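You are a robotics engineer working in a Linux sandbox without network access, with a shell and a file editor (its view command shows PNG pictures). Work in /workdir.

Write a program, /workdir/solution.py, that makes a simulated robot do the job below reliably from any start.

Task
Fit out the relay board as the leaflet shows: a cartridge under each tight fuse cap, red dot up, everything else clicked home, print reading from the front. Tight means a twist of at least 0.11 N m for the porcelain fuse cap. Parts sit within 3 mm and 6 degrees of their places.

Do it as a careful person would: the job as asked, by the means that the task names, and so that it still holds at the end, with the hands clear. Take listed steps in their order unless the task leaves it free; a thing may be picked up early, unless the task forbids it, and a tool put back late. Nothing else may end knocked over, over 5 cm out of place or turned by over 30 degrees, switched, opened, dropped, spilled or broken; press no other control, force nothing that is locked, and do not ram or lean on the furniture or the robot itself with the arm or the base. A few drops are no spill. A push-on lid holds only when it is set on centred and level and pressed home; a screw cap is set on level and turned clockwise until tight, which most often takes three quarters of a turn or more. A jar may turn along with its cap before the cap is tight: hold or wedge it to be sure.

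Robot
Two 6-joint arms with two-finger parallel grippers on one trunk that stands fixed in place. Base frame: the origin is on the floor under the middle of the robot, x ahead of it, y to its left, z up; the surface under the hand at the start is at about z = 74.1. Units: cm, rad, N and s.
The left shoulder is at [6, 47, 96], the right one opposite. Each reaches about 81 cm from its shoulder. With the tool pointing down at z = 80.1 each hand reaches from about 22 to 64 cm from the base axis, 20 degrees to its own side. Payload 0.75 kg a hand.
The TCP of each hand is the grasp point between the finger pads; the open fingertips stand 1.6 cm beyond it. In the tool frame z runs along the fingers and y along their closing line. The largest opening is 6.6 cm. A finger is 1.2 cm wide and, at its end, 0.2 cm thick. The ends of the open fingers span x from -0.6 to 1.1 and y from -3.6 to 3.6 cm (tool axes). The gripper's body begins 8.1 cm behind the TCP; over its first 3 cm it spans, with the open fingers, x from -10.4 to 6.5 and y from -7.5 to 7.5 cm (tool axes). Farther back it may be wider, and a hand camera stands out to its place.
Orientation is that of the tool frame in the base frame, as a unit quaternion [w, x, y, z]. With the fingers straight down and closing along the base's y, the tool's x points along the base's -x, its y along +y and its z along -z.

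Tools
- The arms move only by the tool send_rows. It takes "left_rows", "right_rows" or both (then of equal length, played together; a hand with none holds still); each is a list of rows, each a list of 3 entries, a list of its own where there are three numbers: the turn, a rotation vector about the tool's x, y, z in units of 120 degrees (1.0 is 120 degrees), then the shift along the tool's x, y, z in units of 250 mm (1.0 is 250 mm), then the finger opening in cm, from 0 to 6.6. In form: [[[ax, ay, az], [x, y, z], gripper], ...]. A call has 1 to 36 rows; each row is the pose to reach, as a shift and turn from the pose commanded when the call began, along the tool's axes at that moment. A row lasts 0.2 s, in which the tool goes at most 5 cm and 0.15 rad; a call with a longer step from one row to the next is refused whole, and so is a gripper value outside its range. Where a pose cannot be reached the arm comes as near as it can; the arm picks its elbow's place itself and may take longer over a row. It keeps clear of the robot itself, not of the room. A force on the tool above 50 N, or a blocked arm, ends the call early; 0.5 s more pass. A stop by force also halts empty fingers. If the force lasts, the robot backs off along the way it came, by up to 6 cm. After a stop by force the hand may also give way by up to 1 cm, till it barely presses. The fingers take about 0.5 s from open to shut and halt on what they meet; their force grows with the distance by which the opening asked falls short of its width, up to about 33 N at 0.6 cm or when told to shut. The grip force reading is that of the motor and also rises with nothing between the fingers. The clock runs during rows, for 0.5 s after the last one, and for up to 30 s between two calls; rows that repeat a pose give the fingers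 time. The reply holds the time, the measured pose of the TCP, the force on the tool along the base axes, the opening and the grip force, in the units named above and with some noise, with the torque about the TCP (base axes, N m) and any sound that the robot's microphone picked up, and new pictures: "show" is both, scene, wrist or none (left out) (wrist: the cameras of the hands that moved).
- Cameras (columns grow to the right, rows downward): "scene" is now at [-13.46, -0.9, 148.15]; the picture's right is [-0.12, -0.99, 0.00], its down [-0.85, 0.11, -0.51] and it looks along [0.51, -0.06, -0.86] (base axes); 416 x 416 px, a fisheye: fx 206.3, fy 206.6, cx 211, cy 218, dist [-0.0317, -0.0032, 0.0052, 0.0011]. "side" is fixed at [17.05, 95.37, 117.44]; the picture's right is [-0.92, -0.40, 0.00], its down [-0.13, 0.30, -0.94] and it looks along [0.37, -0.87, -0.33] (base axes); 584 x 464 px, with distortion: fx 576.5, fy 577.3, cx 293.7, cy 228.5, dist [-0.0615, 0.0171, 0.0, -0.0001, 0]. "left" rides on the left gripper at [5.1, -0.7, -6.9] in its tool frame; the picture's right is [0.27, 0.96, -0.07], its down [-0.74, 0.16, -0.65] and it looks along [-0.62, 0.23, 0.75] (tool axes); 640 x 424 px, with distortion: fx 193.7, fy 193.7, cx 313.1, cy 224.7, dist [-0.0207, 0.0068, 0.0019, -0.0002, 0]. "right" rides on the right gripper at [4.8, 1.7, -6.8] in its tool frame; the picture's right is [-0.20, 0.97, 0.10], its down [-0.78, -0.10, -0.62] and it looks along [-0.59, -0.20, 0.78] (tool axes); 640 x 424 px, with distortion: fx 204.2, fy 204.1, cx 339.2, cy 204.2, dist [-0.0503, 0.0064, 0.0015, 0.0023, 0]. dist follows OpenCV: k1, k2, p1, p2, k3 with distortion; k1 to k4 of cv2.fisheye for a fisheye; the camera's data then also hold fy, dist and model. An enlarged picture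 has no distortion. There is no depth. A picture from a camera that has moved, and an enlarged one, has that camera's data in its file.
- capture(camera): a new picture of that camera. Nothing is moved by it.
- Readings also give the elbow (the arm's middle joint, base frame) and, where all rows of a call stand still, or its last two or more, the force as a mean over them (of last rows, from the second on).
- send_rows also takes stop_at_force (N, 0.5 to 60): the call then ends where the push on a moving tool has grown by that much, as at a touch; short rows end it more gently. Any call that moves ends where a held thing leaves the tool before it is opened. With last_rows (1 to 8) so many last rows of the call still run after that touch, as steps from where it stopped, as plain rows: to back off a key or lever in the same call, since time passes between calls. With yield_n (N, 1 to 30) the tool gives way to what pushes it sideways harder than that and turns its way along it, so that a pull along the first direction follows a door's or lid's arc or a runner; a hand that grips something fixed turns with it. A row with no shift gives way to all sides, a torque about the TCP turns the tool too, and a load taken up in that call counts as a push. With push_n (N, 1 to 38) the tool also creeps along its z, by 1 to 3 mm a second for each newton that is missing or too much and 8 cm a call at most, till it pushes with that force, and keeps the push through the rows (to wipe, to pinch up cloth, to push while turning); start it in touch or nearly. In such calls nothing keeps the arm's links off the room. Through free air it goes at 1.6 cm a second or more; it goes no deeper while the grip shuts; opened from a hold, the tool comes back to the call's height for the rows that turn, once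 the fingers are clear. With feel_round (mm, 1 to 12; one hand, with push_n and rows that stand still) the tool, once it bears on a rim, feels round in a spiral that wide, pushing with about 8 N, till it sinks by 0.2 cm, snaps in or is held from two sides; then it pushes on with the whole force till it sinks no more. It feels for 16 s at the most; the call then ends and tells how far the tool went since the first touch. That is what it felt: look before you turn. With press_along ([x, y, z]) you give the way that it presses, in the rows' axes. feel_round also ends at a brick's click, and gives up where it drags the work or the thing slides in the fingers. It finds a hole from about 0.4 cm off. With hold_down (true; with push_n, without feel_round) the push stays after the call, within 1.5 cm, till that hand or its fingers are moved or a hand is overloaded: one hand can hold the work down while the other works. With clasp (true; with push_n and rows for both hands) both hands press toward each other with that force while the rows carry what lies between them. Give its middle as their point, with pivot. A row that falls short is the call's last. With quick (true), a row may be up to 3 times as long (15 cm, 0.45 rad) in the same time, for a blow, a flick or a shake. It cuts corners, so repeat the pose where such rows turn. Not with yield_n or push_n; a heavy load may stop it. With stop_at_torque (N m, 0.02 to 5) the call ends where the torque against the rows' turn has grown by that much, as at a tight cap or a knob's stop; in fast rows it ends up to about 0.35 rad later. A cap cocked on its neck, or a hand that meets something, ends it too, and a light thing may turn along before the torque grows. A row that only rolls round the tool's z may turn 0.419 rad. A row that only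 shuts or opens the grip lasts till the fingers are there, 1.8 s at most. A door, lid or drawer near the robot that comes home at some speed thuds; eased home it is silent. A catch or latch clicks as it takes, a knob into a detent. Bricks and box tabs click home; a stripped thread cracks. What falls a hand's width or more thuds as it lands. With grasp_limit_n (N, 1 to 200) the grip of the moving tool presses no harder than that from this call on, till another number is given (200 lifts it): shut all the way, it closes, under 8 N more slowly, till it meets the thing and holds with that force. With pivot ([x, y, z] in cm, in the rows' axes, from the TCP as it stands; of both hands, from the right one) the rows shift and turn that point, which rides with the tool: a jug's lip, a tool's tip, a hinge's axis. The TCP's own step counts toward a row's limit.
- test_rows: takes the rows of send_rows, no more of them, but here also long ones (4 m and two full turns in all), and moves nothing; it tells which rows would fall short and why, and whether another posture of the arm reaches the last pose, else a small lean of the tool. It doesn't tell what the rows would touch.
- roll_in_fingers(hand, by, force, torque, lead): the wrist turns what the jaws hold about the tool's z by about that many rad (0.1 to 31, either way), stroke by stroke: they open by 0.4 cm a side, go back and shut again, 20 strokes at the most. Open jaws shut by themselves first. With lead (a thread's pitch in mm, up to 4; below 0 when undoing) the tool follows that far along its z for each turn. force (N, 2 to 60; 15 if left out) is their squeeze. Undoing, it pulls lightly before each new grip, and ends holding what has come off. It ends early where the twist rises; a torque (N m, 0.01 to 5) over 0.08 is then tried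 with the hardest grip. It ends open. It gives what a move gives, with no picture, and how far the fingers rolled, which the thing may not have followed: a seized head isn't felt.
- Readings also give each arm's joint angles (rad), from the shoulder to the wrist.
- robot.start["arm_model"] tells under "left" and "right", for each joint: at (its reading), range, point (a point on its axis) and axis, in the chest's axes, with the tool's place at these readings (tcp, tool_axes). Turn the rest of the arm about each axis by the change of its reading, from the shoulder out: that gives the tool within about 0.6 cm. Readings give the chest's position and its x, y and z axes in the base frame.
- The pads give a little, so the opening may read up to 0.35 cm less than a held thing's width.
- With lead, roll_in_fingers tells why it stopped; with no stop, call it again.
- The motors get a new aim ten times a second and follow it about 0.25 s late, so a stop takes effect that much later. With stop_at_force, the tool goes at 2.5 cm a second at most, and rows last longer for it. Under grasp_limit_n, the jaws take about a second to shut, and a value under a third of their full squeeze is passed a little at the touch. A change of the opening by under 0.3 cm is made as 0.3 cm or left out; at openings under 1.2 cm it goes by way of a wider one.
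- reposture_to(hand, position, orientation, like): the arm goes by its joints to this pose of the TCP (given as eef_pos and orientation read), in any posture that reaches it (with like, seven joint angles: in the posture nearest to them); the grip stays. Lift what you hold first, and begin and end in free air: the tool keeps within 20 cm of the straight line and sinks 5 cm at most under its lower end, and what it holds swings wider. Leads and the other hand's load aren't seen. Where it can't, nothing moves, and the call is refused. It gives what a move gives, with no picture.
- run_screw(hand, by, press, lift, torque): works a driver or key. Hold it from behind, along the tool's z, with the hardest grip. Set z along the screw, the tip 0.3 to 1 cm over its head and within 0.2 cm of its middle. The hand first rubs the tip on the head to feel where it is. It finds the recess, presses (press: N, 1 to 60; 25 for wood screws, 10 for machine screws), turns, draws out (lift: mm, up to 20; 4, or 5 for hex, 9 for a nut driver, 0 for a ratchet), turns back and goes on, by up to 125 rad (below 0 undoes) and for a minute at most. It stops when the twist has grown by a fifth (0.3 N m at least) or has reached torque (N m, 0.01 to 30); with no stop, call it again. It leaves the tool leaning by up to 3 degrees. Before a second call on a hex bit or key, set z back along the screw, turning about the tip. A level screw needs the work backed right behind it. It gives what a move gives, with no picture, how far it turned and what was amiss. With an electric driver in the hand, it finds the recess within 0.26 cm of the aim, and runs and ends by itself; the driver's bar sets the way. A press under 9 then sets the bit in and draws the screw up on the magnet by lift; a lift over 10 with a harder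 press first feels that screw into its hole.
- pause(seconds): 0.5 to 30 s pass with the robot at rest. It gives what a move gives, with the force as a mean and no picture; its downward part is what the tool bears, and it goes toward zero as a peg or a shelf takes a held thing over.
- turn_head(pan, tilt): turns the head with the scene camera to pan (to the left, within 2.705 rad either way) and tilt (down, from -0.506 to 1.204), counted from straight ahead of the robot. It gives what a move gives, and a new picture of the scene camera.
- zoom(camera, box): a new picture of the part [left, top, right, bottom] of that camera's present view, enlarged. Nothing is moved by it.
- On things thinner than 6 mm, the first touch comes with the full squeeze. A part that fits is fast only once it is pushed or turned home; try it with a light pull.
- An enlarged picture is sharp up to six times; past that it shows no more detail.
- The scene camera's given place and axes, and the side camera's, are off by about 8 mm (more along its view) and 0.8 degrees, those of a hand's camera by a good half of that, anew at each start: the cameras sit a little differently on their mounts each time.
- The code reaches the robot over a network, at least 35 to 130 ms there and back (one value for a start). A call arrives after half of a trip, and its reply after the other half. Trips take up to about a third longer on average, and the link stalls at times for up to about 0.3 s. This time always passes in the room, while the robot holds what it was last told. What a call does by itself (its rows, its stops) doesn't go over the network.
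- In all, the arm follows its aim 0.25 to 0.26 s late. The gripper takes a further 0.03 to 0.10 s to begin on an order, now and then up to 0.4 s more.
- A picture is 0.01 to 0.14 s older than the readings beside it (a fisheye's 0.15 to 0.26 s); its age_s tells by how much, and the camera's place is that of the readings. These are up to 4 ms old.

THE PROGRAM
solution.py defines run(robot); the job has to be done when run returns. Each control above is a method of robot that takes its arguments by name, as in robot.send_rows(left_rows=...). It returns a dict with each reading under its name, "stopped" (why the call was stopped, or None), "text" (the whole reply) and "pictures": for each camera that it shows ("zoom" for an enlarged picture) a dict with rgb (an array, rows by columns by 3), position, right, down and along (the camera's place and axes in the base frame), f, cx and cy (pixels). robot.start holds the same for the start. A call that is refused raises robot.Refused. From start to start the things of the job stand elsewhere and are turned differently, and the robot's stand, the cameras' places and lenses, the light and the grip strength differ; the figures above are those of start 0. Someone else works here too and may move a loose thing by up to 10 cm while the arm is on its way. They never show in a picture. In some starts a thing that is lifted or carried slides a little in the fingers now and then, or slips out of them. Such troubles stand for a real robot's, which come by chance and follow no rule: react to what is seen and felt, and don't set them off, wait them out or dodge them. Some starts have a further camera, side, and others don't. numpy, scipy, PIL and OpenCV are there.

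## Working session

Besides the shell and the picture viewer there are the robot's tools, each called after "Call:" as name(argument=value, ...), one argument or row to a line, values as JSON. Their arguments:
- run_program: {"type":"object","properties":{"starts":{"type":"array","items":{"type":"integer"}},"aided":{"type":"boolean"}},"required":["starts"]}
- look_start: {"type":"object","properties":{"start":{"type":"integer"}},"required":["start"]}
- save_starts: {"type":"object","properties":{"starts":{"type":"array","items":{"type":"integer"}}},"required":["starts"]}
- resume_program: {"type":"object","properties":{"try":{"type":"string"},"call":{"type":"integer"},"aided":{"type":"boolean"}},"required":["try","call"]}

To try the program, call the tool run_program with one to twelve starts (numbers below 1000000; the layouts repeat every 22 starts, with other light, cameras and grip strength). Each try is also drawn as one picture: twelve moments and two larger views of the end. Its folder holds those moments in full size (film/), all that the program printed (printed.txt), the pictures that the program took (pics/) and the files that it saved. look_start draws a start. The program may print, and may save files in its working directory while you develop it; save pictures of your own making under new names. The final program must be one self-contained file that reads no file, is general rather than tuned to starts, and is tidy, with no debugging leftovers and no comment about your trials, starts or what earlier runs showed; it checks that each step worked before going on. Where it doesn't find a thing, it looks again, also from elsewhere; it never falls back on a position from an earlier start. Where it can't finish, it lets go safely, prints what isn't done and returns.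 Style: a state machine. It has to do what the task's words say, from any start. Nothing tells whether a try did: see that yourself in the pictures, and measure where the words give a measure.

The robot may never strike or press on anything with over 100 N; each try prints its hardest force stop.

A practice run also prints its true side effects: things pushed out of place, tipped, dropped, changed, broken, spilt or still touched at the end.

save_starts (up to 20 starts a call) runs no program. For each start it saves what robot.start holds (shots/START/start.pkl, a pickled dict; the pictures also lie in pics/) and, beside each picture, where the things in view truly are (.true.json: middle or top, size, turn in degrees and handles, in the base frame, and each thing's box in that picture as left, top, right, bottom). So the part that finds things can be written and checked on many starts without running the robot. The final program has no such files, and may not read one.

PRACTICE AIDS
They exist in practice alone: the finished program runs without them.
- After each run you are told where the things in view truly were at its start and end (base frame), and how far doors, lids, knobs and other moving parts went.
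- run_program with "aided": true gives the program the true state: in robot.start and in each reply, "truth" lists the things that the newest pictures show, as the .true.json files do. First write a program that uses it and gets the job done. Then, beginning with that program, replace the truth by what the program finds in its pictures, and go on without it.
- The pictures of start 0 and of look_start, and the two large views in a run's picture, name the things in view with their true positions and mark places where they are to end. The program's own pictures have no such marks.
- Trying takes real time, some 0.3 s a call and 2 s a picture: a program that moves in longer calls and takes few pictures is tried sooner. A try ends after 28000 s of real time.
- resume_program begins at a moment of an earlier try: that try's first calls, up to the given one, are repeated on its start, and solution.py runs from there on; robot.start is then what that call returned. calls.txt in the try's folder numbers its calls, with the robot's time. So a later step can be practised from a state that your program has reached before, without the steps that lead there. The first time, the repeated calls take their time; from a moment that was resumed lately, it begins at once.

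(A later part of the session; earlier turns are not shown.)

```bash
cd /workdir && cat dev/dbg.py dev/lib.py dev/sum.py dev/build.py
```

```text
# ---- dev layer
import pickle,time,re,traceback
np.set_printoptions(precision=2,suppress=True,linewidth=170)
LIMIT=2700;LOG=[];SNAP=[];_t0=time.time()
def log(*a):
    LOG.append(' '.join(('%.2f'%x if isinstance(x,(float,np.floating)) else str(x)) for x in a));open('log.txt','a').write(LOG[-1]+'\n')
def v6(T): return '['+' '.join('%.1f'%x for x in to_vector(T)*np.repeat([10,1/DEG],3))+']'
class Spy:
    def __init__(s,r): s.r=r;s.start=r.start;s.Refused=r.Refused;s.n=0;s.truth=r.start.get('truth');s.clock=0;s.last=None
    def __getattr__(s,k):
        def f(**kw):
            o=getattr(s.r,k)(**kw);s.n+=1;s.clock=o.get('clock',s.clock);s.last=o
            if o.get('truth'): s.truth=o['truth']
            x=[l for l in o['text'].split('\n') if l.strip() and not re.match(r'(clock|left_|right_|chest|head pan|\w+ joints allow)',l)]
            if x and k not in('zoom','turn_head'): log('   #%d %s:'%(s.n,k),' | '.join(x)[:300])
            return o
        return f
def _run(self,state):
    while state:
        m=self.move;log('#%d t%.0f r%.0f %s'%(self.robot.n,self.robot.clock,time.time()-_t0,state.__name__),*((m.part.kind.name,m.purpose,m.grasp.arm.name,'cost',m.cost,'tilt %.0f'%(np.arcsin(-m.grasp.pose[2,0])/DEG),m.part.place[:2,3]) if state.__name__=='inspect' else ()))
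        STATES[self.robot.n]=dump(self,state)
        if time.time()-_t0>LIMIT: log('TIME LIMIT');break
        try: state=state()
        except (Setback,self.robot.Refused) as e: log('SETBACK',e);state=self.recover
        except Exception: log(traceback.format_exc());print(LOG[-1]);break
    pickle.dump(SNAP,open('snap.pkl','wb'));pickle.dump(STATES,open('states.pkl','wb'))
Job.run=_run
def pack(v): return (cv2.imencode('.jpg',v.rgb.astype(np.uint8),[1,97])[1],v.focal,v.centre,v.camera)
def wrapm(cls,name):
    def d(f):
        old=getattr(cls,name)
        def g(self,*a,**k): return f(self,lambda:old(self,*a,**k),*a)
        g.__name__=name;setattr(cls,name,g)
    return d
@wrapm(Arm,'look')
def _(s,go,*a):
    v=go();j=JOB[0];b=j.bench
    SNAP.append(dict(n=s.robot.n,view=pack(v),tool=s.tool,width=s.width,board=b.board,scale=b.scale,hold=j.hold,cur=b.parts.index(j.move.part) if j.move and j.move.part in b.parts else None,parts=[(b.kinds.index(p.kind),p.place,p.seat) for p in b.parts],truth=s.robot.truth));return v
@wrapm(Job,'survey')
def _(s,go):
    r=go();b=s.bench;log(' missing',[(k.name,b.missing(k)) for k in b.kinds if b.missing(k)])
    SNAP.append(dict(n=s.robot.n,tiles=[pack(v) for v in s.views],board=b.board,scale=b.scale,parts=[(b.kinds.index(p.kind),p.place,p.seat) for p in b.parts]));return r
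@wrapm(Job,'calibrate')
def _(s,go):
    r=go();b=s.bench;log(' board',to_vector(b.board)*[1,1,1,0,0,1/DEG],'%.3f'%b.scale,len(b.board_sightings),len(b.finger_sightings))
    for a in s.arms: log(' ',a.offsets/DEG,v6(inv(a.told_eye)@a.eye),to_vector(a.lean)[3:5]/DEG,[(apply(a.eye,x)-PAD).round(2) for q,x in b.finger_sightings if q is a])
    return r
@wrapm(Job,'measure_hold')
def _(s,go):
    h=s.hold;r=go();log('  hold',v6(inv(h)@s.hold),*s.fits,'w',s.arm.width,s.move.grasp.width);return r
@wrapm(Job,'measure_board')
def _(s,go):
    r=go();log('  board',v6(inv(s.move.goal)@r@s.move.goal),s.board_share);return r
@wrapm(Job,'bring')
def _(s,go,h):
    go();log('  bring',h,'at',s.height(),s.arm.error(s.tool_for(0),s.hold[:3,3])[:2]*10,'F',s.arm.force)
@wrapm(Arm,'push')
def _(s,go,T,tip,f):
    go();j=JOB[0];log('  push',f,'h',j.height() if j.hold is not None else s.tool[2,3],s.error(T,tip)*np.repeat([10,1/DEG],3),'F',s.force)
@wrapm(Job,'verify')
def _(s,go):
    r=go();log('  VERDICT',s.move.part.kind.name,'ok' if s.move.part.seat else 'BAD',*s.verdict);return r
@wrapm(Job,'screw')
def _(s,go):
    r=go();log('  TWIST',*s.twists);return r
_rec=recognise
def recognise(v,k,P,reach,o):
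    r=_rec(v,k,P,reach,o)
    if norm((P-v.camera)[:3,3])<22: log('  seen',r[0],v6(inv(P)@r[1]))
    return r
JOB=[];STATES={};RESUME=None
def enc(j,x):
    if isinstance(x,Arm): return ('@arm',j.arms.index(x))
    if isinstance(x,Kind): return ('@kind',j.bench.kinds.index(x))
    if isinstance(x,Part) and x in j.bench.parts: return ('@part',j.bench.parts.index(x))
    if dataclasses.is_dataclass(x): return ('@data',type(x).__name__,enc(j,vars(x)))
    if isinstance(x,dict): return type(x)({enc(j,k):enc(j,v) for k,v in x.items()})
    if isinstance(x,(list,tuple,set)): return type(x)(enc(j,v) for v in x)
    return x
def dec(j,x):
    if isinstance(x,tuple) and x and isinstance(x[0],str) and x[0][:1]=='@':
        return globals()[x[1]](**dec(j,x[2])) if x[0]=='@data' else {'@arm':j.arms,'@kind':j.bench.kinds,'@part':j.bench.parts}[x[0]][x[1]]
    if isinstance(x,dict): return type(x)({dec(j,k):dec(j,v) for k,v in x.items()})
    if isinstance(x,(list,tuple,set)): return type(x)(dec(j,v) for v in x)
    return x
def dump(j,state):
    f=lambda o,skip:enc(j,{k:v for k,v in vars(o).items() if k not in skip.split()})
    return pickle.dumps(dict(state=state.__name__,parts=[f(p,'') for p in j.bench.parts],job=f(j,'robot bench head arms views first_views'),arms=[f(a,'robot lens sounds') for a in j.arms],bench=f(j.bench,'kinds parts board_shape')))
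def run(robot):
    robot=Spy(robot)
    if RESUME: robot.start=dict(robot.start,pictures={n:robot.capture(camera=n)['pictures'][n] for n in('left','right')})
    j=Job(robot);JOB.append(j);state=j.wake
    if RESUME:
        d=pickle.loads(RESUME[1]);j.robot.n+=RESUME[0];j.bench.parts=[Part(**dec(j,p)) for p in d['parts']]
        for o,x in zip([j,j.bench,*j.arms],[d['job'],d['bench'],*d['arms']]): vars(o).update(dec(j,x))
        j.bench.resize(j.bench.scale);j.head.turn();state=getattr(j,d['state'])
    j.run(state)
import os;os.environ['OPENBLAS_NUM_THREADS']='1'
"""dev loader: builds the sources with tunable numbers"""
import re,glob,sys,types,numpy as np,json,cv2,pickle,time,os
PAT=re.compile(r'(?<![\w])_\((-?[\d.]+)\)')
def source(upto='z'):
    return ''.join(open(f).read() for f in sorted(glob.glob('/workdir/src/*.py')) if os.path.basename(f)[0]<=upto)
def plain(src): return PAT.sub(r'\1',src)
def module(upto='z'):
    m=types.ModuleType('S');sys.modules['S']=m;src=plain(source(upto));open('/workdir/tmp/_S.py','w').write(src)
    exec(compile(src,'/workdir/tmp/_S.py','exec'),m.__dict__);return m
class Tun:
    def __init__(s,S):
        s.S=S;s.text=open('/workdir/src/c_models.py').read()
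        ms=list(PAT.finditer(s.text));s.v=np.array([float(m.group(1)) for m in ms])
        s.line=[s.text[:m.start()].count('\n')+1 for m in ms]
        k=iter(range(9999));s.code=compile(PAT.sub(lambda m:'_V[%d]'%next(k),s.text),'models','exec')
    def make(s,expr,v=None,scale=1.):
        g=dict(s.S.__dict__);g['_V']=s.v if v is None else v;exec(s.code,g);return eval(expr,g).finish(scale)
    def jac(s,expr):
        p0=s.make(expr).points;J={}
        for i in range(len(s.v)):
            v=s.v.copy();v[i]+=1e-3
            g=dict(s.S.__dict__);g['_V']=v;exec(s.code,g);d=(np.array(eval(expr,g).points)-p0)/1e-3
            if abs(d).max()>1e-6:J[i]=d
        return J
    def save(s):
        k=iter(range(9999));open('/workdir/src/c_models.py','w').write(PAT.sub(lambda m:'_(%s)'%(round(float(s.v[next(k)]),3)+0.0),s.text))
def load(f):
    c=json.load(open(f[:-4]+'.json'))
    c={k:(np.array(v) if isinstance(v,list) else v) for k,v in c.items()}
    c['rgb']=cv2.imread(f)[...,::-1].copy();c['file']=f
    return c
def groups(run,S):
    """views grouped by camera pose"""
    G=[]
    for f in sorted(glob.glob(f'/workdir/runs/{run}/pics/*.png'),key=lambda f:int(os.path.basename(f).split('_')[0])):
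        c=load(f)
        if c.get('model')=='fisheye': continue
        if c.get('model')=='radial':
            K=np.array([[c['f'],0,c['cx']-.5],[0,c['fy'],c['cy']-.5],[0,0,1]]);I=K.copy();I[1,1]=c['f']
            c['rgb']=cv2.remap(c['rgb'],*cv2.initUndistortRectifyMap(K,c['dist'].astype(float),None,I,c['rgb'].shape[1::-1],cv2.CV_32FC1),cv2.INTER_CUBIC,borderMode=cv2.BORDER_REPLICATE)
        v=S.View.of(c);v.given=v.camera.copy();v.name=run[:3]+'/'+os.path.basename(f)[:-4]
        for g in G[::-1][:1]+[g for g in G if 'side' in g[0].name]:
            if 'zoom' in f and np.linalg.norm(g[0].given[:3,3]-v.given[:3,3])<0.3: g.append(v);break
        else: G.append([v])
    return G
def overlay(S,view,things,k=1,others=()):
    im=cv2.resize(view.rgb.clip(0,255).astype(np.uint8),None,fx=k,fy=k,interpolation=cv2.INTER_CUBIC)
    for shape,T in things:
        o=S.Outline(view,shape,T,others,step=3./min(k,1.5));m=o.search(T,3).misses(T)
        for p,e in zip(view.pixels(S.apply(T,o.points)),m):
            cv2.circle(im,tuple((((p+.5)*k-.5)*16).astype(int).tolist()),10,(0,255,0) if abs(e)<1 else (255,0,0),-1,cv2.LINE_AA,4)
    cv2.putText(im,getattr(view,'name',''),(2,12),0,0.45,(255,255,0),1)
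    return im
def mont(ims,cols,out='/workdir/tmp/m.png'):
    h=max(i.shape[0] for i in ims);w=max(i.shape[1] for i in ims)
    M=np.zeros((h*((len(ims)+cols-1)//cols),w*cols,3),np.uint8)
    for k,i in enumerate(ims): M[k//cols*h:k//cols*h+i.shape[0],k%cols*w:k%cols*w+i.shape[1]]=np.clip(i,0,255)
    cv2.imwrite(out,M[...,::-1])
np.set_printoptions(precision=2,suppress=True,linewidth=170)
AB={'auxiliary contact block':'aux','blue plug-in relay':'B','orange plug-in relay':'O','duct cover':'duct','fuse cartridge':'ca','green terminal block':'gT','orange terminal block':'oT','plug-in timer':'T','porcelain fuse cap':'cap'}
def truth0(s):
    th={}
    for f in glob.glob(f'/workdir/shots/{s}/pics/*.true.json'):
        for t in json.load(open(f))['things']: th[(t['name'],tuple(t['centre']))]=t
    return list(th.values())
def snaps(run,S):
    out=[]
    for d in pickle.load(open(f'/workdir/runs/{run}/snap.pkl','rb')):
        d=types.SimpleNamespace(**d);un=lambda v:S.View(cv2.imdecode(v[0],1),*v[1:])
        d.get=(lambda d=d:un(d.view)) if hasattr(d,'view') else (lambda d=d:[un(v) for v in d.tiles]);out.append(d)
    return out
_B={}
def bench_of(d,S):
    if d.scale not in _B: _B[d.scale]=S.Bench();_B[d.scale].resize(d.scale)
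    b=_B[d.scale];b.board=d.board;b.parts=[S.Part(b.kinds[k],P,s) for k,P,s in d.parts];return b
def crop(im,w,h): H,W=im.shape[:2];return im[max(H//2-h//2,0):H//2+h//2,max(W//2-w//2,0):W//2+w//2]
"""sum.py RUNPREFIX : one line per start, plus troubles"""
import sys,glob,re
for d in sorted(glob.glob(f'/workdir/runs/{sys.argv[1]}*'),key=lambda d:int(d.split('start')[-1])):
    L=open(d+'/log.txt').read().split('\n');st=[l for l in L if l.startswith('#')];c=lambda w:sum(l.split()[3]==w for l in st)
    print(d.split('/')[-1],st[-1],'ok',sum('VERDICT' in l and ' ok ' in l for l in L),*(f'{w} {c(w)}' for w in('survey','inspect','drag','set_down','align','put_aside')),[l for l in L if l.startswith(' board')][0][6:].replace(' -0. ','').replace('  0. ','').replace('  ',' '))
    cur='';prev=None
    for l in L:
        if l.startswith('#'):
            n=' '.join(l.split()[::3][:2])
            if 'inspect' in l: cur=' '.join(l.split('cost')[0].split()[4:])
        if re.search(r'SETBACK|BAD|missing \[\(|Error|TIME|heard: (?!snap$)',l) and l!=prev: print('    ',n,cur,'|',l.strip()[:150]);prev=l
"""build.py [extra files...] [RUN:CALL] : sources (+ dev layers, + saved job state for resume_program) -> solution.py"""
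import sys;sys.path.insert(0,'/workdir/dev')
from lib import *
def text(f):
    if ':' not in f: return open(f).read()
    r,n=f.split(':');return 'RESUME=%r\n'%((int(n),pickle.load(open(f'/workdir/runs/{r}/states.pkl','rb'))[int(n)]),)
open('/workdir/solution.py','w').write(plain(source())+''.join('\n\n'+text(f) for f in sys.argv[1:]))
compile(open('/workdir/solution.py').read(),'solution.py','exec')
```

```bash
cd /workdir && grep -n -B8 -A6 "was missed" runs/017_start3/log.txt | head -70 | cut -c1-220; ls runs/017_start3; grep -c . runs/017_start3/calls.txt
```

```text
740-#2088 t2918 r2385 survey
741- missing [('fuse cartridge', 1)]
742-#2099 t2924 r2402 choose
743-#2099 t2924 r2403 inspect timer fit right cost 4.38 tilt 55 [ 27.1  -11.88]
744-  seen 1.23 [1.7 -1.0 -0.0 0.0 0.0 -0.0]
745-#2101 t2942 r2410 take
746-   #2103 send_rows: right hand out of reach, approached as far as the arm can: row 3 (row 3: the arm would meet the robot's body; short by 1.3 cm and 0.0 rad)
747-   #2112 send_rows: right hand out of reach, approached as far as the arm can: row 4 (row 4: the arm would meet the robot's body; short by 0.7 cm and 0.0 rad)
748:SETBACK the timer was missed
749-#2121 t2979 r2428 recover
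750-#2123 t2983 r2429 survey
751- missing [('fuse cartridge', 1)]
752-#2134 t2988 r2441 choose
753-#2134 t2988 r2442 inspect timer fit right cost 4.38 tilt 55 [ 27.12 -11.88]
754-  seen 1.33 [1.5 -0.8 0.0 0.0 -0.0 0.2]
755-#2136 t3002 r2448 take
756:SETBACK the timer was missed
757-#2156 t3046 r2467 recover
758-#2158 t3049 r2469 survey
759- missing [('fuse cartridge', 1)]
760-#2169 t3055 r2481 choose
761-#2169 t3055 r2481 inspect timer fit right cost 4.38 tilt 55 [ 27.11 -11.87]
762-  seen 1.39 [1.4 -1.7 -0.0 0.0 0.0 -0.1]
763-#2171 t3068 r2486 take
764:SETBACK the timer was missed
765-#2191 t3112 r2505 recover
766-#2193 t3116 r2506 survey
767- missing [('fuse cartridge', 1)]
768-#2204 t3121 r2518 choose
769-#2204 t3121 r2519 inspect timer fit right cost 4.38 tilt 55 [ 27.11 -11.88]
770-  seen 1.40 [1.7 -1.2 -0.0 0.0 -0.0 -0.3]
771-#2206 t3134 r2524 take
772:SETBACK the timer was missed
773-#2226 t3178 r2542 recover
774-#2228 t3182 r2543 survey
775- missing [('fuse cartridge', 1)]
776-#2239 t3187 r2556 choose
777-#2239 t3187 r2556 inspect timer fit right cost 4.38 tilt 55 [ 27.11 -11.88]
778-  seen 1.39 [1.6 -1.2 0.0 0.0 -0.0 -0.1]
779-#2241 t3201 r2562 take
780:SETBACK the timer was missed
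781-#2261 t3245 r2582 recover
782-#2263 t3249 r2584 survey
783- missing [('fuse cartridge', 1)]
784-#2274 t3254 r2596 choose
785-#2274 t3254 r2596 inspect timer fit right cost 4.38 tilt 55 [ 27.1  -11.88]
786-  seen 1.40 [1.6 -1.4 -0.0 0.0 -0.0 0.0]
787-#2276 t3267 r2601 take
788:SETBACK the timer was missed
789-#2296 t3311 r2619 recover
790-#2298 t3315 r2621 survey
791- missing [('fuse cartridge', 1)]
792-#2309 t3320 r2633 choose
793-#2309 t3320 r2633 inspect timer fit right cost 4.38 tilt 55 [ 27.11 -11.88]
794-  seen 1.37 [1.6 -1.7 0.0 0.0 -0.0 -0.2]
795-#2311 t3334 r2639 take
796:SETBACK the timer was missed
797-#2331 t3378 r2657 recover
798-#2333 t3381 r2659 survey
799- missing [('fuse cartridge', 1)]
800-#2344 t3387 r2671 choose
801-#2344 t3387 r2671 inspect timer fit right cost 4.38 tilt 55 [ 27.11 -11.88]
802-  seen 1.40 [1.6 -1.2 0.0 0.0 0.0 -0.3]
803-#2346 t3400 r2677 take
804:SETBACK the timer was missed
805-#2366 t3444 r2694 recover
806-#2368 t3448 r2696 survey
807- missing [('fuse cartridge', 1)]
808-#2379 t3453 r2708 choose
809-TIME LIMIT
calls.txt
film
film.png
log.txt
pics
printed.txt
snap.pkl
solution.py
states.pkl
2379
```

```bash
cd /workdir && sed -n '2100,2124p' runs/017_start3/calls.txt | cut -c1-260; for s in 6 9 12; do echo == $s; grep -n -B5 "was missed" runs/017_start$s/log.txt | grep -E "inspect|send_rows" | cut -c1-200 | head -14; done
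```

```text
2100 2942.2 s send_rows
2101 2942.3 s zoom
2102 2944.1 s send_rows
2103 2945.3 s send_rows
2104 2947.1 s send_rows
2105 2948.8 s send_rows
2106 2950.4 s send_rows
2107 2952.1 s send_rows
2108 2953.7 s send_rows
2109 2955.3 s send_rows
2110 2956.9 s send_rows
2111 2958.5 s send_rows
2112 2960.1 s send_rows
2113 2962.3 s send_rows
2114 2964.5 s send_rows
2115 2966.8 s send_rows
2116 2969.0 s send_rows
2117 2971.2 s send_rows
2118 2973.4 s send_rows
2119 2975.7 s send_rows
2120 2977.9 s send_rows
2121 2979.3 s send_rows
2122 2980.7 s send_rows
2123 2982.8 s send_rows
2124 2988.2 s send_rows
== 6
267-#905 t1236 r1814 inspect blue relay fit left cost 0.20 tilt 5 [51.19 36.88]
== 9
149-#525 t764 r833 inspect contact block fit left cost 4.87 tilt 55 [ 50.46 -10.01]
157-#560 t892 r870 inspect contact block fit left cost 4.95 tilt 55 [ 50.49 -10.02]
165-#595 t952 r911 inspect contact block fit left cost 4.94 tilt 55 [ 50.49 -10.01]
173-#630 t1012 r948 inspect contact block fit left cost 4.99 tilt 55 [ 50.51 -10.02]
191-#689 t1113 r1009 inspect contact block fit left cost 2.30 tilt 45 [27.  6.]
194-   #705 send_rows: left hand out of reach, approached as far as the arm can: row 6 (row 6: the arm would meet the robot's body; short by 0.4 cm and 0.0 rad)
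200-#725 t1170 r1046 inspect contact block fit left cost 2.30 tilt 45 [26.86  5.94]
208-#760 t1230 r1080 inspect contact block fit left cost 2.30 tilt 45 [26.87  5.93]
216-#795 t1288 r1117 inspect contact block fit left cost 2.30 tilt 45 [26.88  5.94]
224-#830 t1348 r1161 inspect contact block fit left cost 2.30 tilt 45 [26.87  5.94]
232-#865 t1406 r1200 inspect contact block fit left cost 2.30 tilt 45 [26.88  5.95]
235-   #881 send_rows: left hand out of reach, approached as far as the arm can: row 1 (row 1: the arm would meet the robot's body; short by 0.5 cm and 0.035 rad)
241-#900 t1463 r1243 inspect contact block fit left cost 2.30 tilt 45 [26.88  5.92]
297-#1003 t1620 r1354 inspect blue relay fit left cost 0.26 tilt 5 [38.06 28.09]
== 12
131-#507 t953 r874 inspect contact block fit left cost 2.16 tilt 40 [27.  0.]
134-   #512 send_rows: left hand out of reach, approached as far as the arm can: row 3 (row 3: the arm would meet the robot's body; short by 0.5 cm and 0.0 rad)
135-   #521 send_rows: left hand out of reach, approached as far as the arm can: row 2 (row 2: the arm would meet the robot's body; short by 1.3 cm and 0.0 rad)
141-#543 t1003 r909 inspect contact block fit left cost 2.16 tilt 40 [27.03  0.08]
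144-   #564 send_rows: left hand out of reach, approached as far as the arm can: row 5 (row 5: the arm would meet the robot's body; short by 0.5 cm and 0.0 rad)
150-#578 t1055 r941 inspect contact block fit left cost 2.16 tilt 40 [26.98  0.07]
158-#613 t1109 r973 inspect contact block fit left cost 2.16 tilt 40 [27.02  0.07]
166-#648 t1162 r1006 inspect contact block fit left cost 2.16 tilt 40 [27.03  0.08]
174-#683 t1216 r1039 inspect contact block fit left cost 2.16 tilt 40 [27.05  0.09]
182-#718 t1270 r1070 inspect contact block fit left cost 2.16 tilt 40 [27.05  0.09]
190-#753 t1324 r1102 inspect contact block fit left cost 2.16 tilt 40 [27.05  0.09]
198-#788 t1377 r1133 inspect contact block fit left cost 2.16 tilt 40 [27.05  0.09]
206-#823 t1430 r1168 inspect contact block fit left cost 2.16 tilt 40 [27.06  0.09]
214-#858 t1484 r1201 inspect contact block fit left cost 2.16 tilt 40 [27.06  0.09]
```

```bash
cd /workdir && cat runs/017_*/log.txt | grep -E "^   #" | sed -E 's/#[0-9]+//; s/[0-9.]+/N/g' | cut -c1-170 | sort | uniq -c | sort -rn | head -30
```

```text
    862     send_rows: stops so far: N, the hardest at N N
     37     send_rows: heard: snap
      9     send_rows: left hand out of reach, approached as far as the arm can: row N (row N: the arm would meet the robot's body; short by N cm and N rad)
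      3     send_rows: right hand out of reach, approached as far as the arm can: row N (row N: the arm would meet the robot's body; short by N cm and N rad)
      3     send_rows: heard: snap | stops so far: N, the hardest at N N
      1     send_rows: stops so far: N, the hardest at N N | stopped in row N (left hand): the force on the tool passed its limit at N N (the readings are from after the stop); t
      1     reposture_to: stops so far: N, the hardest at N N
```

```bash
cd /workdir && sed -n '140,200p' runs/017_start9/log.txt | cut -c1-200; echo; sed -n '290,320p' runs/017_start9/log.txt | cut -c1-200; echo; sed -n '235,285p' runs/017_start6/log.txt | cut -c1-200
```

```text
#495 t764 r794 survey
 missing [('fuse cap', 1)]
#505 t764 r806 choose
#505 t764 r806 survey
 missing [('fuse cap', 1)]
#515 t764 r819 choose
#515 t764 r819 survey
 missing [('fuse cap', 1)]
#525 t764 r832 choose
#525 t764 r833 inspect contact block fit left cost 4.87 tilt 55 [ 50.46 -10.01]
  seen 1.48 [1.3 0.7 0.0 0.0 -0.0 -0.9]
#527 t847 r839 take
SETBACK the contact block was missed
#547 t882 r854 recover
#549 t885 r855 survey
 missing [('fuse cap', 1)]
#560 t892 r870 choose
#560 t892 r870 inspect contact block fit left cost 4.95 tilt 55 [ 50.49 -10.02]
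  seen 1.38 [1.6 1.5 0.0 0.0 -0.0 -0.1]
#562 t908 r877 take
SETBACK the contact block was missed
#582 t941 r893 recover
#584 t944 r895 survey
 missing [('fuse cap', 1)]
#595 t952 r911 choose
#595 t952 r911 inspect contact block fit left cost 4.94 tilt 55 [ 50.49 -10.01]
  seen 1.43 [1.6 0.8 0.0 0.0 -0.0 -0.7]
#597 t967 r918 take
SETBACK the contact block was missed
#617 t1001 r933 recover
#619 t1004 r934 survey
 missing [('fuse cap', 1)]
#630 t1012 r948 choose
#630 t1012 r948 inspect contact block fit left cost 4.99 tilt 55 [ 50.51 -10.02]
  seen 1.42 [2.0 1.4 0.0 0.0 -0.0 -0.2]
#632 t1027 r954 take
SETBACK the contact block was missed
#652 t1060 r969 recover
#654 t1064 r971 survey
 missing [('fuse cap', 1)]
#665 t1072 r985 choose
#665 t1072 r985 inspect contact block stage right cost 5.50 tilt 10 [ 50.5  -10.03]
  seen 1.41 [0.7 0.3 -0.0 0.0 0.0 0.0]
#667 t1085 r992 take
#677 t1098 r998 carry
  hold [-0.4 0.7 0.3 -0.1 -0.1 0.1] 0.60 0.53 [ 0.09 -0.23  0.48 -0.24  0.02  0.02] w 4.66 4.66
#679 t1103 r1002 set_down
  bring 0.80 at 0.72 [-0.27  0.2 ] F [ 0.1  0.1 -3. ]
  hold [0.1 -0.2 -0.0 -0.0 -0.2 0.1] 0.55 0.52 [ 0.13 -0.11  0.07 -0.12 -0.23 -0.03] w 4.66 4.66
#687 t1110 r1007 release
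#689 t1113 r1009 choose
#689 t1113 r1009 inspect contact block fit left cost 2.30 tilt 45 [27.  6.]
  seen 1.25 [1.8 -2.0 -0.0 0.0 -0.0 -0.8]
#692 t1126 r1016 take
   #705 send_rows: left hand out of reach, approached as far as the arm can: row 6 (row 6: the arm would meet the robot's body; short by 0.4 cm and 0.0 rad)
SETBACK the contact block was missed
#712 t1161 r1030 recover
#714 t1165 r1032 survey
 missing [('fuse cap', 1)]
#725 t1170 r1046 choose
#725 t1170 r1046 inspect contact block fit left cost 2.30 tilt 45 [26.86  5.94]

  push 36 h 0.02 [-0.56  0.19  0.2  -0.25  0.38  0.21] F [ 8.08  7.37 40.08]
  push 3 h 0.05 [ 0.13 -0.12 -0.3  -0.12  0.12  0.17] F [1.55 0.84 4.37]
#998 t1615 r1350 release
#1000 t1618 r1352 verify
  board [0.1 -0.1 0.0 0.1 -0.3 0.1] 0.68
  VERDICT timer ok [-0.09  0.01 -0.02 -0.14  0.12 -0.3 ] 0.71 True
#1003 t1620 r1354 choose
#1003 t1620 r1354 inspect blue relay fit left cost 0.26 tilt 5 [38.06 28.09]
#1006 t1631 r1359 take
SETBACK the blue relay was missed
#1026 t1676 r1378 recover
#1028 t1679 r1379 survey
 missing [('fuse cap', 1)]
#1039 t1683 r1399 choose
#1039 t1683 r1400 inspect blue relay fit left cost 0.26 tilt 5 [38.06 28.08]
#1041 t1694 r1405 take
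SETBACK the blue relay was missed
#1061 t1738 r1423 recover
#1063 t1741 r1425 survey
 missing [('fuse cap', 1)]
#1074 t1745 r1444 choose
#1074 t1745 r1444 inspect blue relay fit left cost 0.26 tilt 5 [38.07 28.08]
#1076 t1756 r1449 take
SETBACK the blue relay was missed
#1096 t1800 r1468 recover
#1098 t1803 r1470 survey
 missing [('fuse cap', 1)]
#1109 t1808 r1490 choose
#1109 t1808 r1490 inspect blue relay fit left cost 0.26 tilt 5 [38.07 28.09]
#1111 t1819 r1495 take
SETBACK the blue relay was missed

 missing [('fuse cap', 1), ('timer', 1)]
#805 t1236 r1313 choose
#805 t1236 r1313 survey
 missing [('fuse cap', 1), ('timer', 1)]
#815 t1236 r1369 choose
#815 t1236 r1369 survey
 missing [('fuse cap', 1), ('timer', 1)]
#825 t1236 r1426 choose
#825 t1236 r1426 survey
 missing [('fuse cap', 1), ('timer', 1)]
#835 t1236 r1477 choose
#835 t1236 r1477 survey
 missing [('fuse cap', 1), ('timer', 1)]
#845 t1236 r1533 choose
#845 t1236 r1533 survey
 missing [('fuse cap', 1), ('timer', 1)]
#855 t1236 r1587 choose
#855 t1236 r1587 survey
 missing [('fuse cap', 1), ('timer', 1)]
#865 t1236 r1641 choose
#865 t1236 r1641 survey
 missing [('fuse cap', 1), ('timer', 1)]
#875 t1236 r1685 choose
#875 t1236 r1685 survey
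 missing [('fuse cap', 1), ('timer', 1)]
#885 t1236 r1723 choose
#885 t1236 r1723 survey
 missing [('fuse cap', 1), ('timer', 1)]
#895 t1236 r1768 choose
#895 t1236 r1768 survey
 missing [('fuse cap', 1), ('timer', 1)]
#905 t1236 r1814 choose
#905 t1236 r1814 inspect blue relay fit left cost 0.20 tilt 5 [51.19 36.88]
  seen 1.49 [-0.6 2.0 0.0 0.0 0.0 0.1]
#907 t1525 r1824 take
SETBACK the blue relay was missed
#927 t1551 r1835 recover
#929 t1554 r1836 survey
 missing [('fuse cap', 1), ('timer', 1), ('blue relay', 1)]
#940 t1558 r1896 choose
#940 t1558 r1896 inspect blue relay fit left cost 0.20 tilt 5 [29.89 21.93]
  seen 1.45 [-1.0 0.0 0.0 0.0 0.0 -0.1]
#942 t1593 r1911 take
#962 t1618 r1921 carry
  hold [-0.0 0.2 0.3 0.1 0.0 -0.0] 0.67 0.70 [ 0.09 -0.04  0.2   0.11 -0.08  0.03] w 2.09 2.21
#964 t1621 r1924 align
  bring 1.65 at 1.59 [ 6.86 -4.56] F [-0.2  1.   1.1]
  hold [0.2 0.3 0.1 0.1 0.0 -0.0] 0.68 0.68 [ 0.01  0.03  0.01  0.05 -0.01 -0.  ] w 2.09 2.21
  board [-0.1 0.4 0.1 0.0 0.1 0.1] 0.73
#985 t1643 r1939 insert
  push 5 h 0.87 [ 4.42 -2.65 -0.   -0.6  -1.06 -0.04] F [ 3.81 -2.76  8.01]
```

View /workdir/runs/017_start9/film.png

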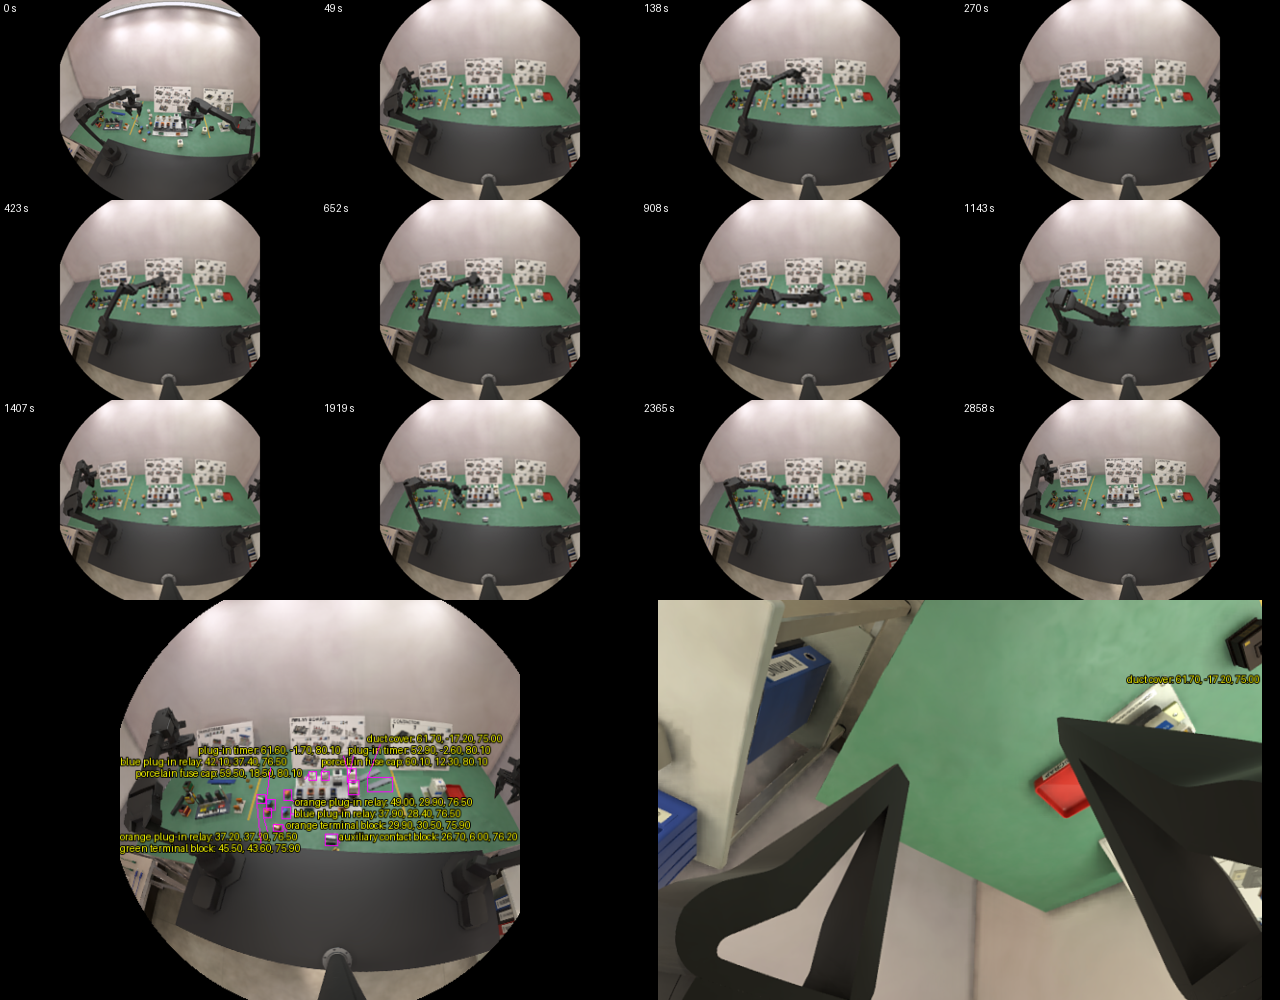

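```bash
cd /workdir && for s in 1 2 3 4 5 6 9 12; do echo == $s; grep -n -E "meet the robot|was missed" runs/017_start$s/log.txt | head -3 | cut -c1-200;  grep -B12 -m1 "meet the robot" runs/017_start$s/log.txt | grep -E "inspect" | tail -1; done
```

```text
== 1
== 2
== 3
738:   #2087 send_rows: right hand out of reach, approached as far as the arm can: row 13 (row 13: the arm would meet the robot's body; short by 1.0 cm and 0.0 rad)
746:   #2103 send_rows: right hand out of reach, approached as far as the arm can: row 3 (row 3: the arm would meet the robot's body; short by 1.3 cm and 0.0 rad)
747:   #2112 send_rows: right hand out of reach, approached as far as the arm can: row 4 (row 4: the arm would meet the robot's body; short by 0.7 cm and 0.0 rad)
#2086 t2914 r2383 inspect timer fit right cost 4.38 tilt 55 [ 27. -12.]
== 4
== 5
== 6
151:   #606 send_rows: left hand out of reach, approached as far as the arm can: row 27 (row 27: the arm would meet the robot's body; short by 0.7 cm and 0.0 rad)
270:SETBACK the blue relay was missed
#603 t892 r875 inspect contact block fit left cost 2.66 tilt 50 [27.  0.]
== 9
105:   #397 send_rows: left hand out of reach, approached as far as the arm can: row 18 (row 18: the arm would meet the robot's body; short by 0.7 cm and 0.0 rad)
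108:   #399 send_rows: left hand out of reach, approached as far as the arm can: row 2 (row 2: the arm would meet the robot's body; short by 0.4 cm and 0.0 rad)
111:   #410 send_rows: left hand out of reach, approached as far as the arm can: row 5 (row 5: the arm would meet the robot's body; short by 0.5 cm and 0.0 rad)
#389 t713 r667 inspect fuse cap stage left cost 6.24 tilt 40 [67.97 37.81]
== 12
134:   #512 send_rows: left hand out of reach, approached as far as the arm can: row 3 (row 3: the arm would meet the robot's body; short by 0.5 cm and 0.0 rad)
135:   #521 send_rows: left hand out of reach, approached as far as the arm can: row 2 (row 2: the arm would meet the robot's body; short by 1.3 cm and 0.0 rad)
136:SETBACK the contact block was missed
#507 t953 r874 inspect contact block fit left cost 2.16 tilt 40 [27.  0.]
```

View /workdir/start0/pics/000_side.png

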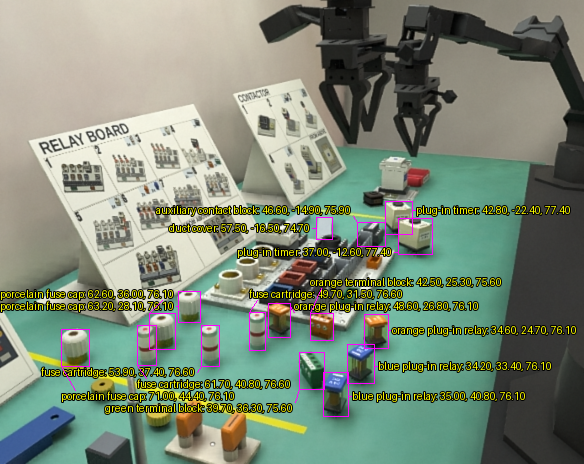

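```bash
cd /workdir && cat > tmp/t1.py <<'E'
import sys;sys.path.insert(0,'dev')
from lib import *
S=module('h')
import os
for s in range(0,22):
    if not os.path.exists(f'shots/{s}/pics/000_side.png'): continue
    planes=[]
    for cam in('side','scene'):
        c=load(f'shots/{s}/pics/000_{cam}.png');rgb=c['rgb'].astype(float)
        K=np.array([[c['f'],0,c['cx']-.5],[0,c['fy'],c['cy']-.5],[0,0,1]]);T=S.camera_pose(c)
        def proj(P):
            p=S.apply(S.inv(T),P)
            if cam=='scene': return cv2.fisheye.projectPoints(p[None],np.zeros(3),np.zeros(3),K,c['dist'].astype(float))[0][0]
            return cv2.projectPoints(p,np.zeros(3),np.zeros(3),K,c['dist'].astype(float))[0][:,0]
        xs=np.arange(10,32,0.1);r=[]
        for y in(-10,0,10):
            px=proj(np.c_[xs,np.full(len(xs),y),np.full(len(xs),74.1)])
            col=S.sample(rgb.astype(np.float32),px[None])[0];g=col[:,1]-col[:,0]
            r.append(xs[np.argmax(g>0.5*np.median(g[-40:]))])
        planes.append((np.median(r),T[0,3],T[2,3]))
    (a,ax,az),(b,bx,bz)=planes
    h=(b-a)/((ax-a)/(az-74.1)-(bx-b)/(bz-74.1))
    print(s,np.round(planes,1).tolist(),'edge x %.1f z %.1f'%(a+h*(ax-a)/(az-74.1),74.1+h))
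E
python tmp/t1.py
```

```text
0 [[18.4, 17.0, 117.4], [21.7, -13.5, 148.2]] edge x 18.2 z 81.5
1 [[17.7, 26.5, 121.0], [22.8, -12.9, 148.9]] edge x 19.1 z 81.8
2 [[16.8, 28.2, 111.2], [22.4, -12.5, 149.8]] edge x 19.0 z 81.4
3 [[24.3, -2.0, 127.6], [23.0, -11.4, 151.8]] edge x 11.1 z 101.0
4 [[18.1, 14.8, 116.8], [21.4, -13.9, 147.8]] edge x 17.5 z 82.3
5 [[17.5, 22.2, 127.5], [22.1, -14.5, 147.2]] edge x 18.2 z 81.9
6 [[18.5, 11.8, 121.7], [22.2, -13.8, 148.5]] edge x 17.0 z 84.9
7 [[17.3, 26.8, 122.8], [23.0, -14.0, 147.9]] edge x 18.9 z 82.3
8 [[20.2, 9.6, 115.4], [19.3, -12.6, 149.1]] edge x 21.6 z 68.7
9 [[14.3, 30.3, 125.3], [21.9, -11.1, 152.1]] edge x 17.5 z 84.4
10 [[18.8, 10.5, 123.4], [22.3, -10.8, 152.6]] edge x 16.5 z 87.8
11 [[23.4, 0.8, 114.0], [21.8, -12.8, 150.5]] edge x 15.5 z 88.1
12 [[18.0, 23.0, 128.0], [21.5, -14.7, 147.4]] edge x 18.6 z 80.1
13 [[17.2, 22.4, 123.2], [21.5, -13.8, 148.1]] edge x 18.0 z 81.5
14 [[24.2, -3.8, 130.2], [20.8, -11.6, 150.6]] edge x 1.7 z 119.2
15 [[16.2, 39.6, 117.7], [22.8, -12.3, 150.0]] edge x 19.7 z 80.7
16 [[17.2, 26.6, 139.6], [22.3, -14.3, 147.4]] edge x 18.3 z 82.0
17 [[16.4, 30.2, 124.8], [21.7, -13.4, 149.5]] edge x 18.4 z 81.3
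18 [[17.4, 25.0, 123.8], [22.9, -14.9, 147.0]] edge x 18.6 z 82.3
19 [[17.7, 20.5, 111.1], [22.9, -14.2, 147.5]] edge x 18.4 z 83.0
20 [[20.2, 8.4, 125.7], [23.6, -14.0, 147.6]] edge x 17.4 z 86.2
21 [[16.8, 27.8, 114.7], [23.1, -15.0, 147.0]] edge x 18.9 z 82.1
```

```bash
cd /workdir && cat >> dev/lib.py <<'E'
def job_at(run,n,S=None):
    """the Job as it was at the last state line <= n (module incl. debug layer)"""
    m=types.ModuleType('S');sys.modules['S']=m;src=plain(source())+'\n'+open('/workdir/dev/dbg.py').read().replace("open('log.txt','a').write(LOG[-1]+'\\n')","print(LOG[-1])")
    open('/workdir/tmp/_D.py','w').write(src);exec(compile(src,'/workdir/tmp/_D.py','exec'),m.__dict__)
    st=pickle.load(open(f'/workdir/runs/{run}/states.pkl','rb'));n=max(k for k in st if k<=n);d=pickle.loads(st[n])
    robot=types.SimpleNamespace(start=pickle.load(open(f'/workdir/shots/{int(run.split("start")[1])%22}/start.pkl','rb')))
    j=m.Job(robot);j.bench.parts=[m.Part(**m.dec(j,p)) for p in d['parts']]
    for o,x in zip([j,j.bench,*j.arms],[d['job'],d['bench'],*d['arms']]): vars(o).update(m.dec(j,x))
    j.bench.resize(j.bench.scale);j.state=d['state'];return m,j
E
cat > tmp/t2.py <<'E'
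import sys;sys.path.insert(0,'dev')
from lib import *
for run,n in(('017_start3',2101),('017_start12',512),('017_start9',692),('017_start6',606),('017_start9',399)):
    S,j=job_at(run,n);m=j.move;a=m.grasp.arm
    sh=S.Shape();sh.box(60,130,0,82,S.BLACK,(-11.5,0));ob=S.Obstacles([(sh.finish(),np.eye(4))],0)
    T0=(m.goal if j.state in('carry','set_down') else m.part.place@m.spin)@m.grasp.pose
    for T in(T0,T0@S.shift(z=-2.6),T0@S.shift(z=-5.5),S.shift(z=2.5)@T0):
        w=a.wrist(T)+a.shoulder
        print(run,j.state,T[:3,3],'z',T[:3,2],'x',T[:3,0],'wrist',w,'clear %.1f'%ob.clearance(S.apply(T,S.body_points(a)),20),'w %.1f'%ob.clearance(w[None],20))
E
python tmp/t2.py
```

```text
017_start3 take [ 26.61 -11.8   78.7 ] z [ 0.71 -0.41 -0.57] x [-0.5   0.29 -0.82] wrist [12.38 -3.6  90.34] clear -1.5 w 8.3
017_start3 take [ 24.76 -10.74  80.19] z [ 0.71 -0.41 -0.57] x [-0.5   0.29 -0.82] wrist [10.54 -2.55 91.84] clear -2.5 w 9.8
017_start3 take [22.7  -9.55 81.85] z [ 0.71 -0.41 -0.57] x [-0.5   0.29 -0.82] wrist [ 8.49 -1.37 93.53] clear -2.5 w 11.5
017_start3 take [ 26.61 -11.8   81.2 ] z [ 0.71 -0.41 -0.57] x [-0.5   0.29 -0.82] wrist [12.4  -3.62 92.84] clear -0.6 w 10.8
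017_start12 take [26.71  0.06 78.54] z [ 0.64  0.08 -0.76] x [-0.76 -0.08 -0.65] wrist [13.9  -1.49 93.93] clear -0.5 w 11.9
017_start12 take [25.04 -0.14 80.52] z [ 0.64  0.08 -0.76] x [-0.76 -0.08 -0.65] wrist [12.23 -1.68 95.91] clear -0.5 w 13.9
017_start12 take [23.18 -0.36 82.74] z [ 0.64  0.08 -0.76] x [-0.76 -0.08 -0.65] wrist [10.36 -1.9  98.12] clear 1.7 w 16.1
017_start12 take [26.71  0.06 81.04] z [ 0.64  0.08 -0.76] x [-0.76 -0.08 -0.65] wrist [13.9  -1.48 96.43] clear 0.9 w 14.4
017_start9 take [26.54  5.95 78.67] z [ 0.65 -0.29 -0.7 ] x [-0.64  0.29 -0.71] wrist [13.63 11.76 92.64] clear -2.2 w 10.6
017_start9 take [24.86  6.71 80.5 ] z [ 0.65 -0.29 -0.7 ] x [-0.64  0.29 -0.71] wrist [11.93 12.5  94.47] clear -1.9 w 12.5
017_start9 take [22.98  7.55 82.55] z [ 0.65 -0.29 -0.7 ] x [-0.64  0.29 -0.71] wrist [10.05 13.33 96.5 ] clear 0.2 w 14.5
017_start9 take [26.54  5.95 81.17] z [ 0.65 -0.29 -0.7 ] x [-0.64  0.29 -0.71] wrist [13.61 11.75 95.14] clear -1.2 w 13.1
017_start6 inspect [26.63 -0.04 78.24] z [ 0.76  0.08 -0.64] x [-0.64 -0.07 -0.77] wrist [11.41 -1.72 91.34] clear -1.1 w 9.3
017_start6 inspect [24.65 -0.26 79.91] z [ 0.76  0.08 -0.64] x [-0.64 -0.07 -0.77] wrist [ 9.43 -1.93 93.01] clear -2.2 w 11.0
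017_start6 inspect [22.44 -0.5  81.78] z [ 0.76  0.08 -0.64] x [-0.64 -0.07 -0.77] wrist [ 7.23 -2.16 94.88] clear -1.7 w 12.9
017_start6 inspect [26.63 -0.04 80.74] z [ 0.76  0.08 -0.64] x [-0.64 -0.07 -0.77] wrist [11.42 -1.71 93.84] clear -0.9 w 11.8
017_start9 set_down [26.74  6.   78.04] z [ 0.64  0.   -0.77] x [-0.77  0.   -0.64] wrist [13.92  6.01 93.21] clear -1.9 w 11.2
017_start9 set_down [25.07  6.   80.03] z [ 0.64  0.   -0.77] x [-0.77  0.   -0.64] wrist [12.24  6.   95.19] clear -1.6 w 13.2
017_start9 set_down [23.21  6.   82.25] z [ 0.64  0.   -0.77] x [-0.77  0.   -0.64] wrist [10.36  5.99 97.41] clear 0.7 w 15.4
017_start9 set_down [26.74  6.   80.54] z [ 0.64  0.   -0.77] x [-0.77  0.   -0.64] wrist [13.91  6.   95.71] clear -0.6 w 13.7
```

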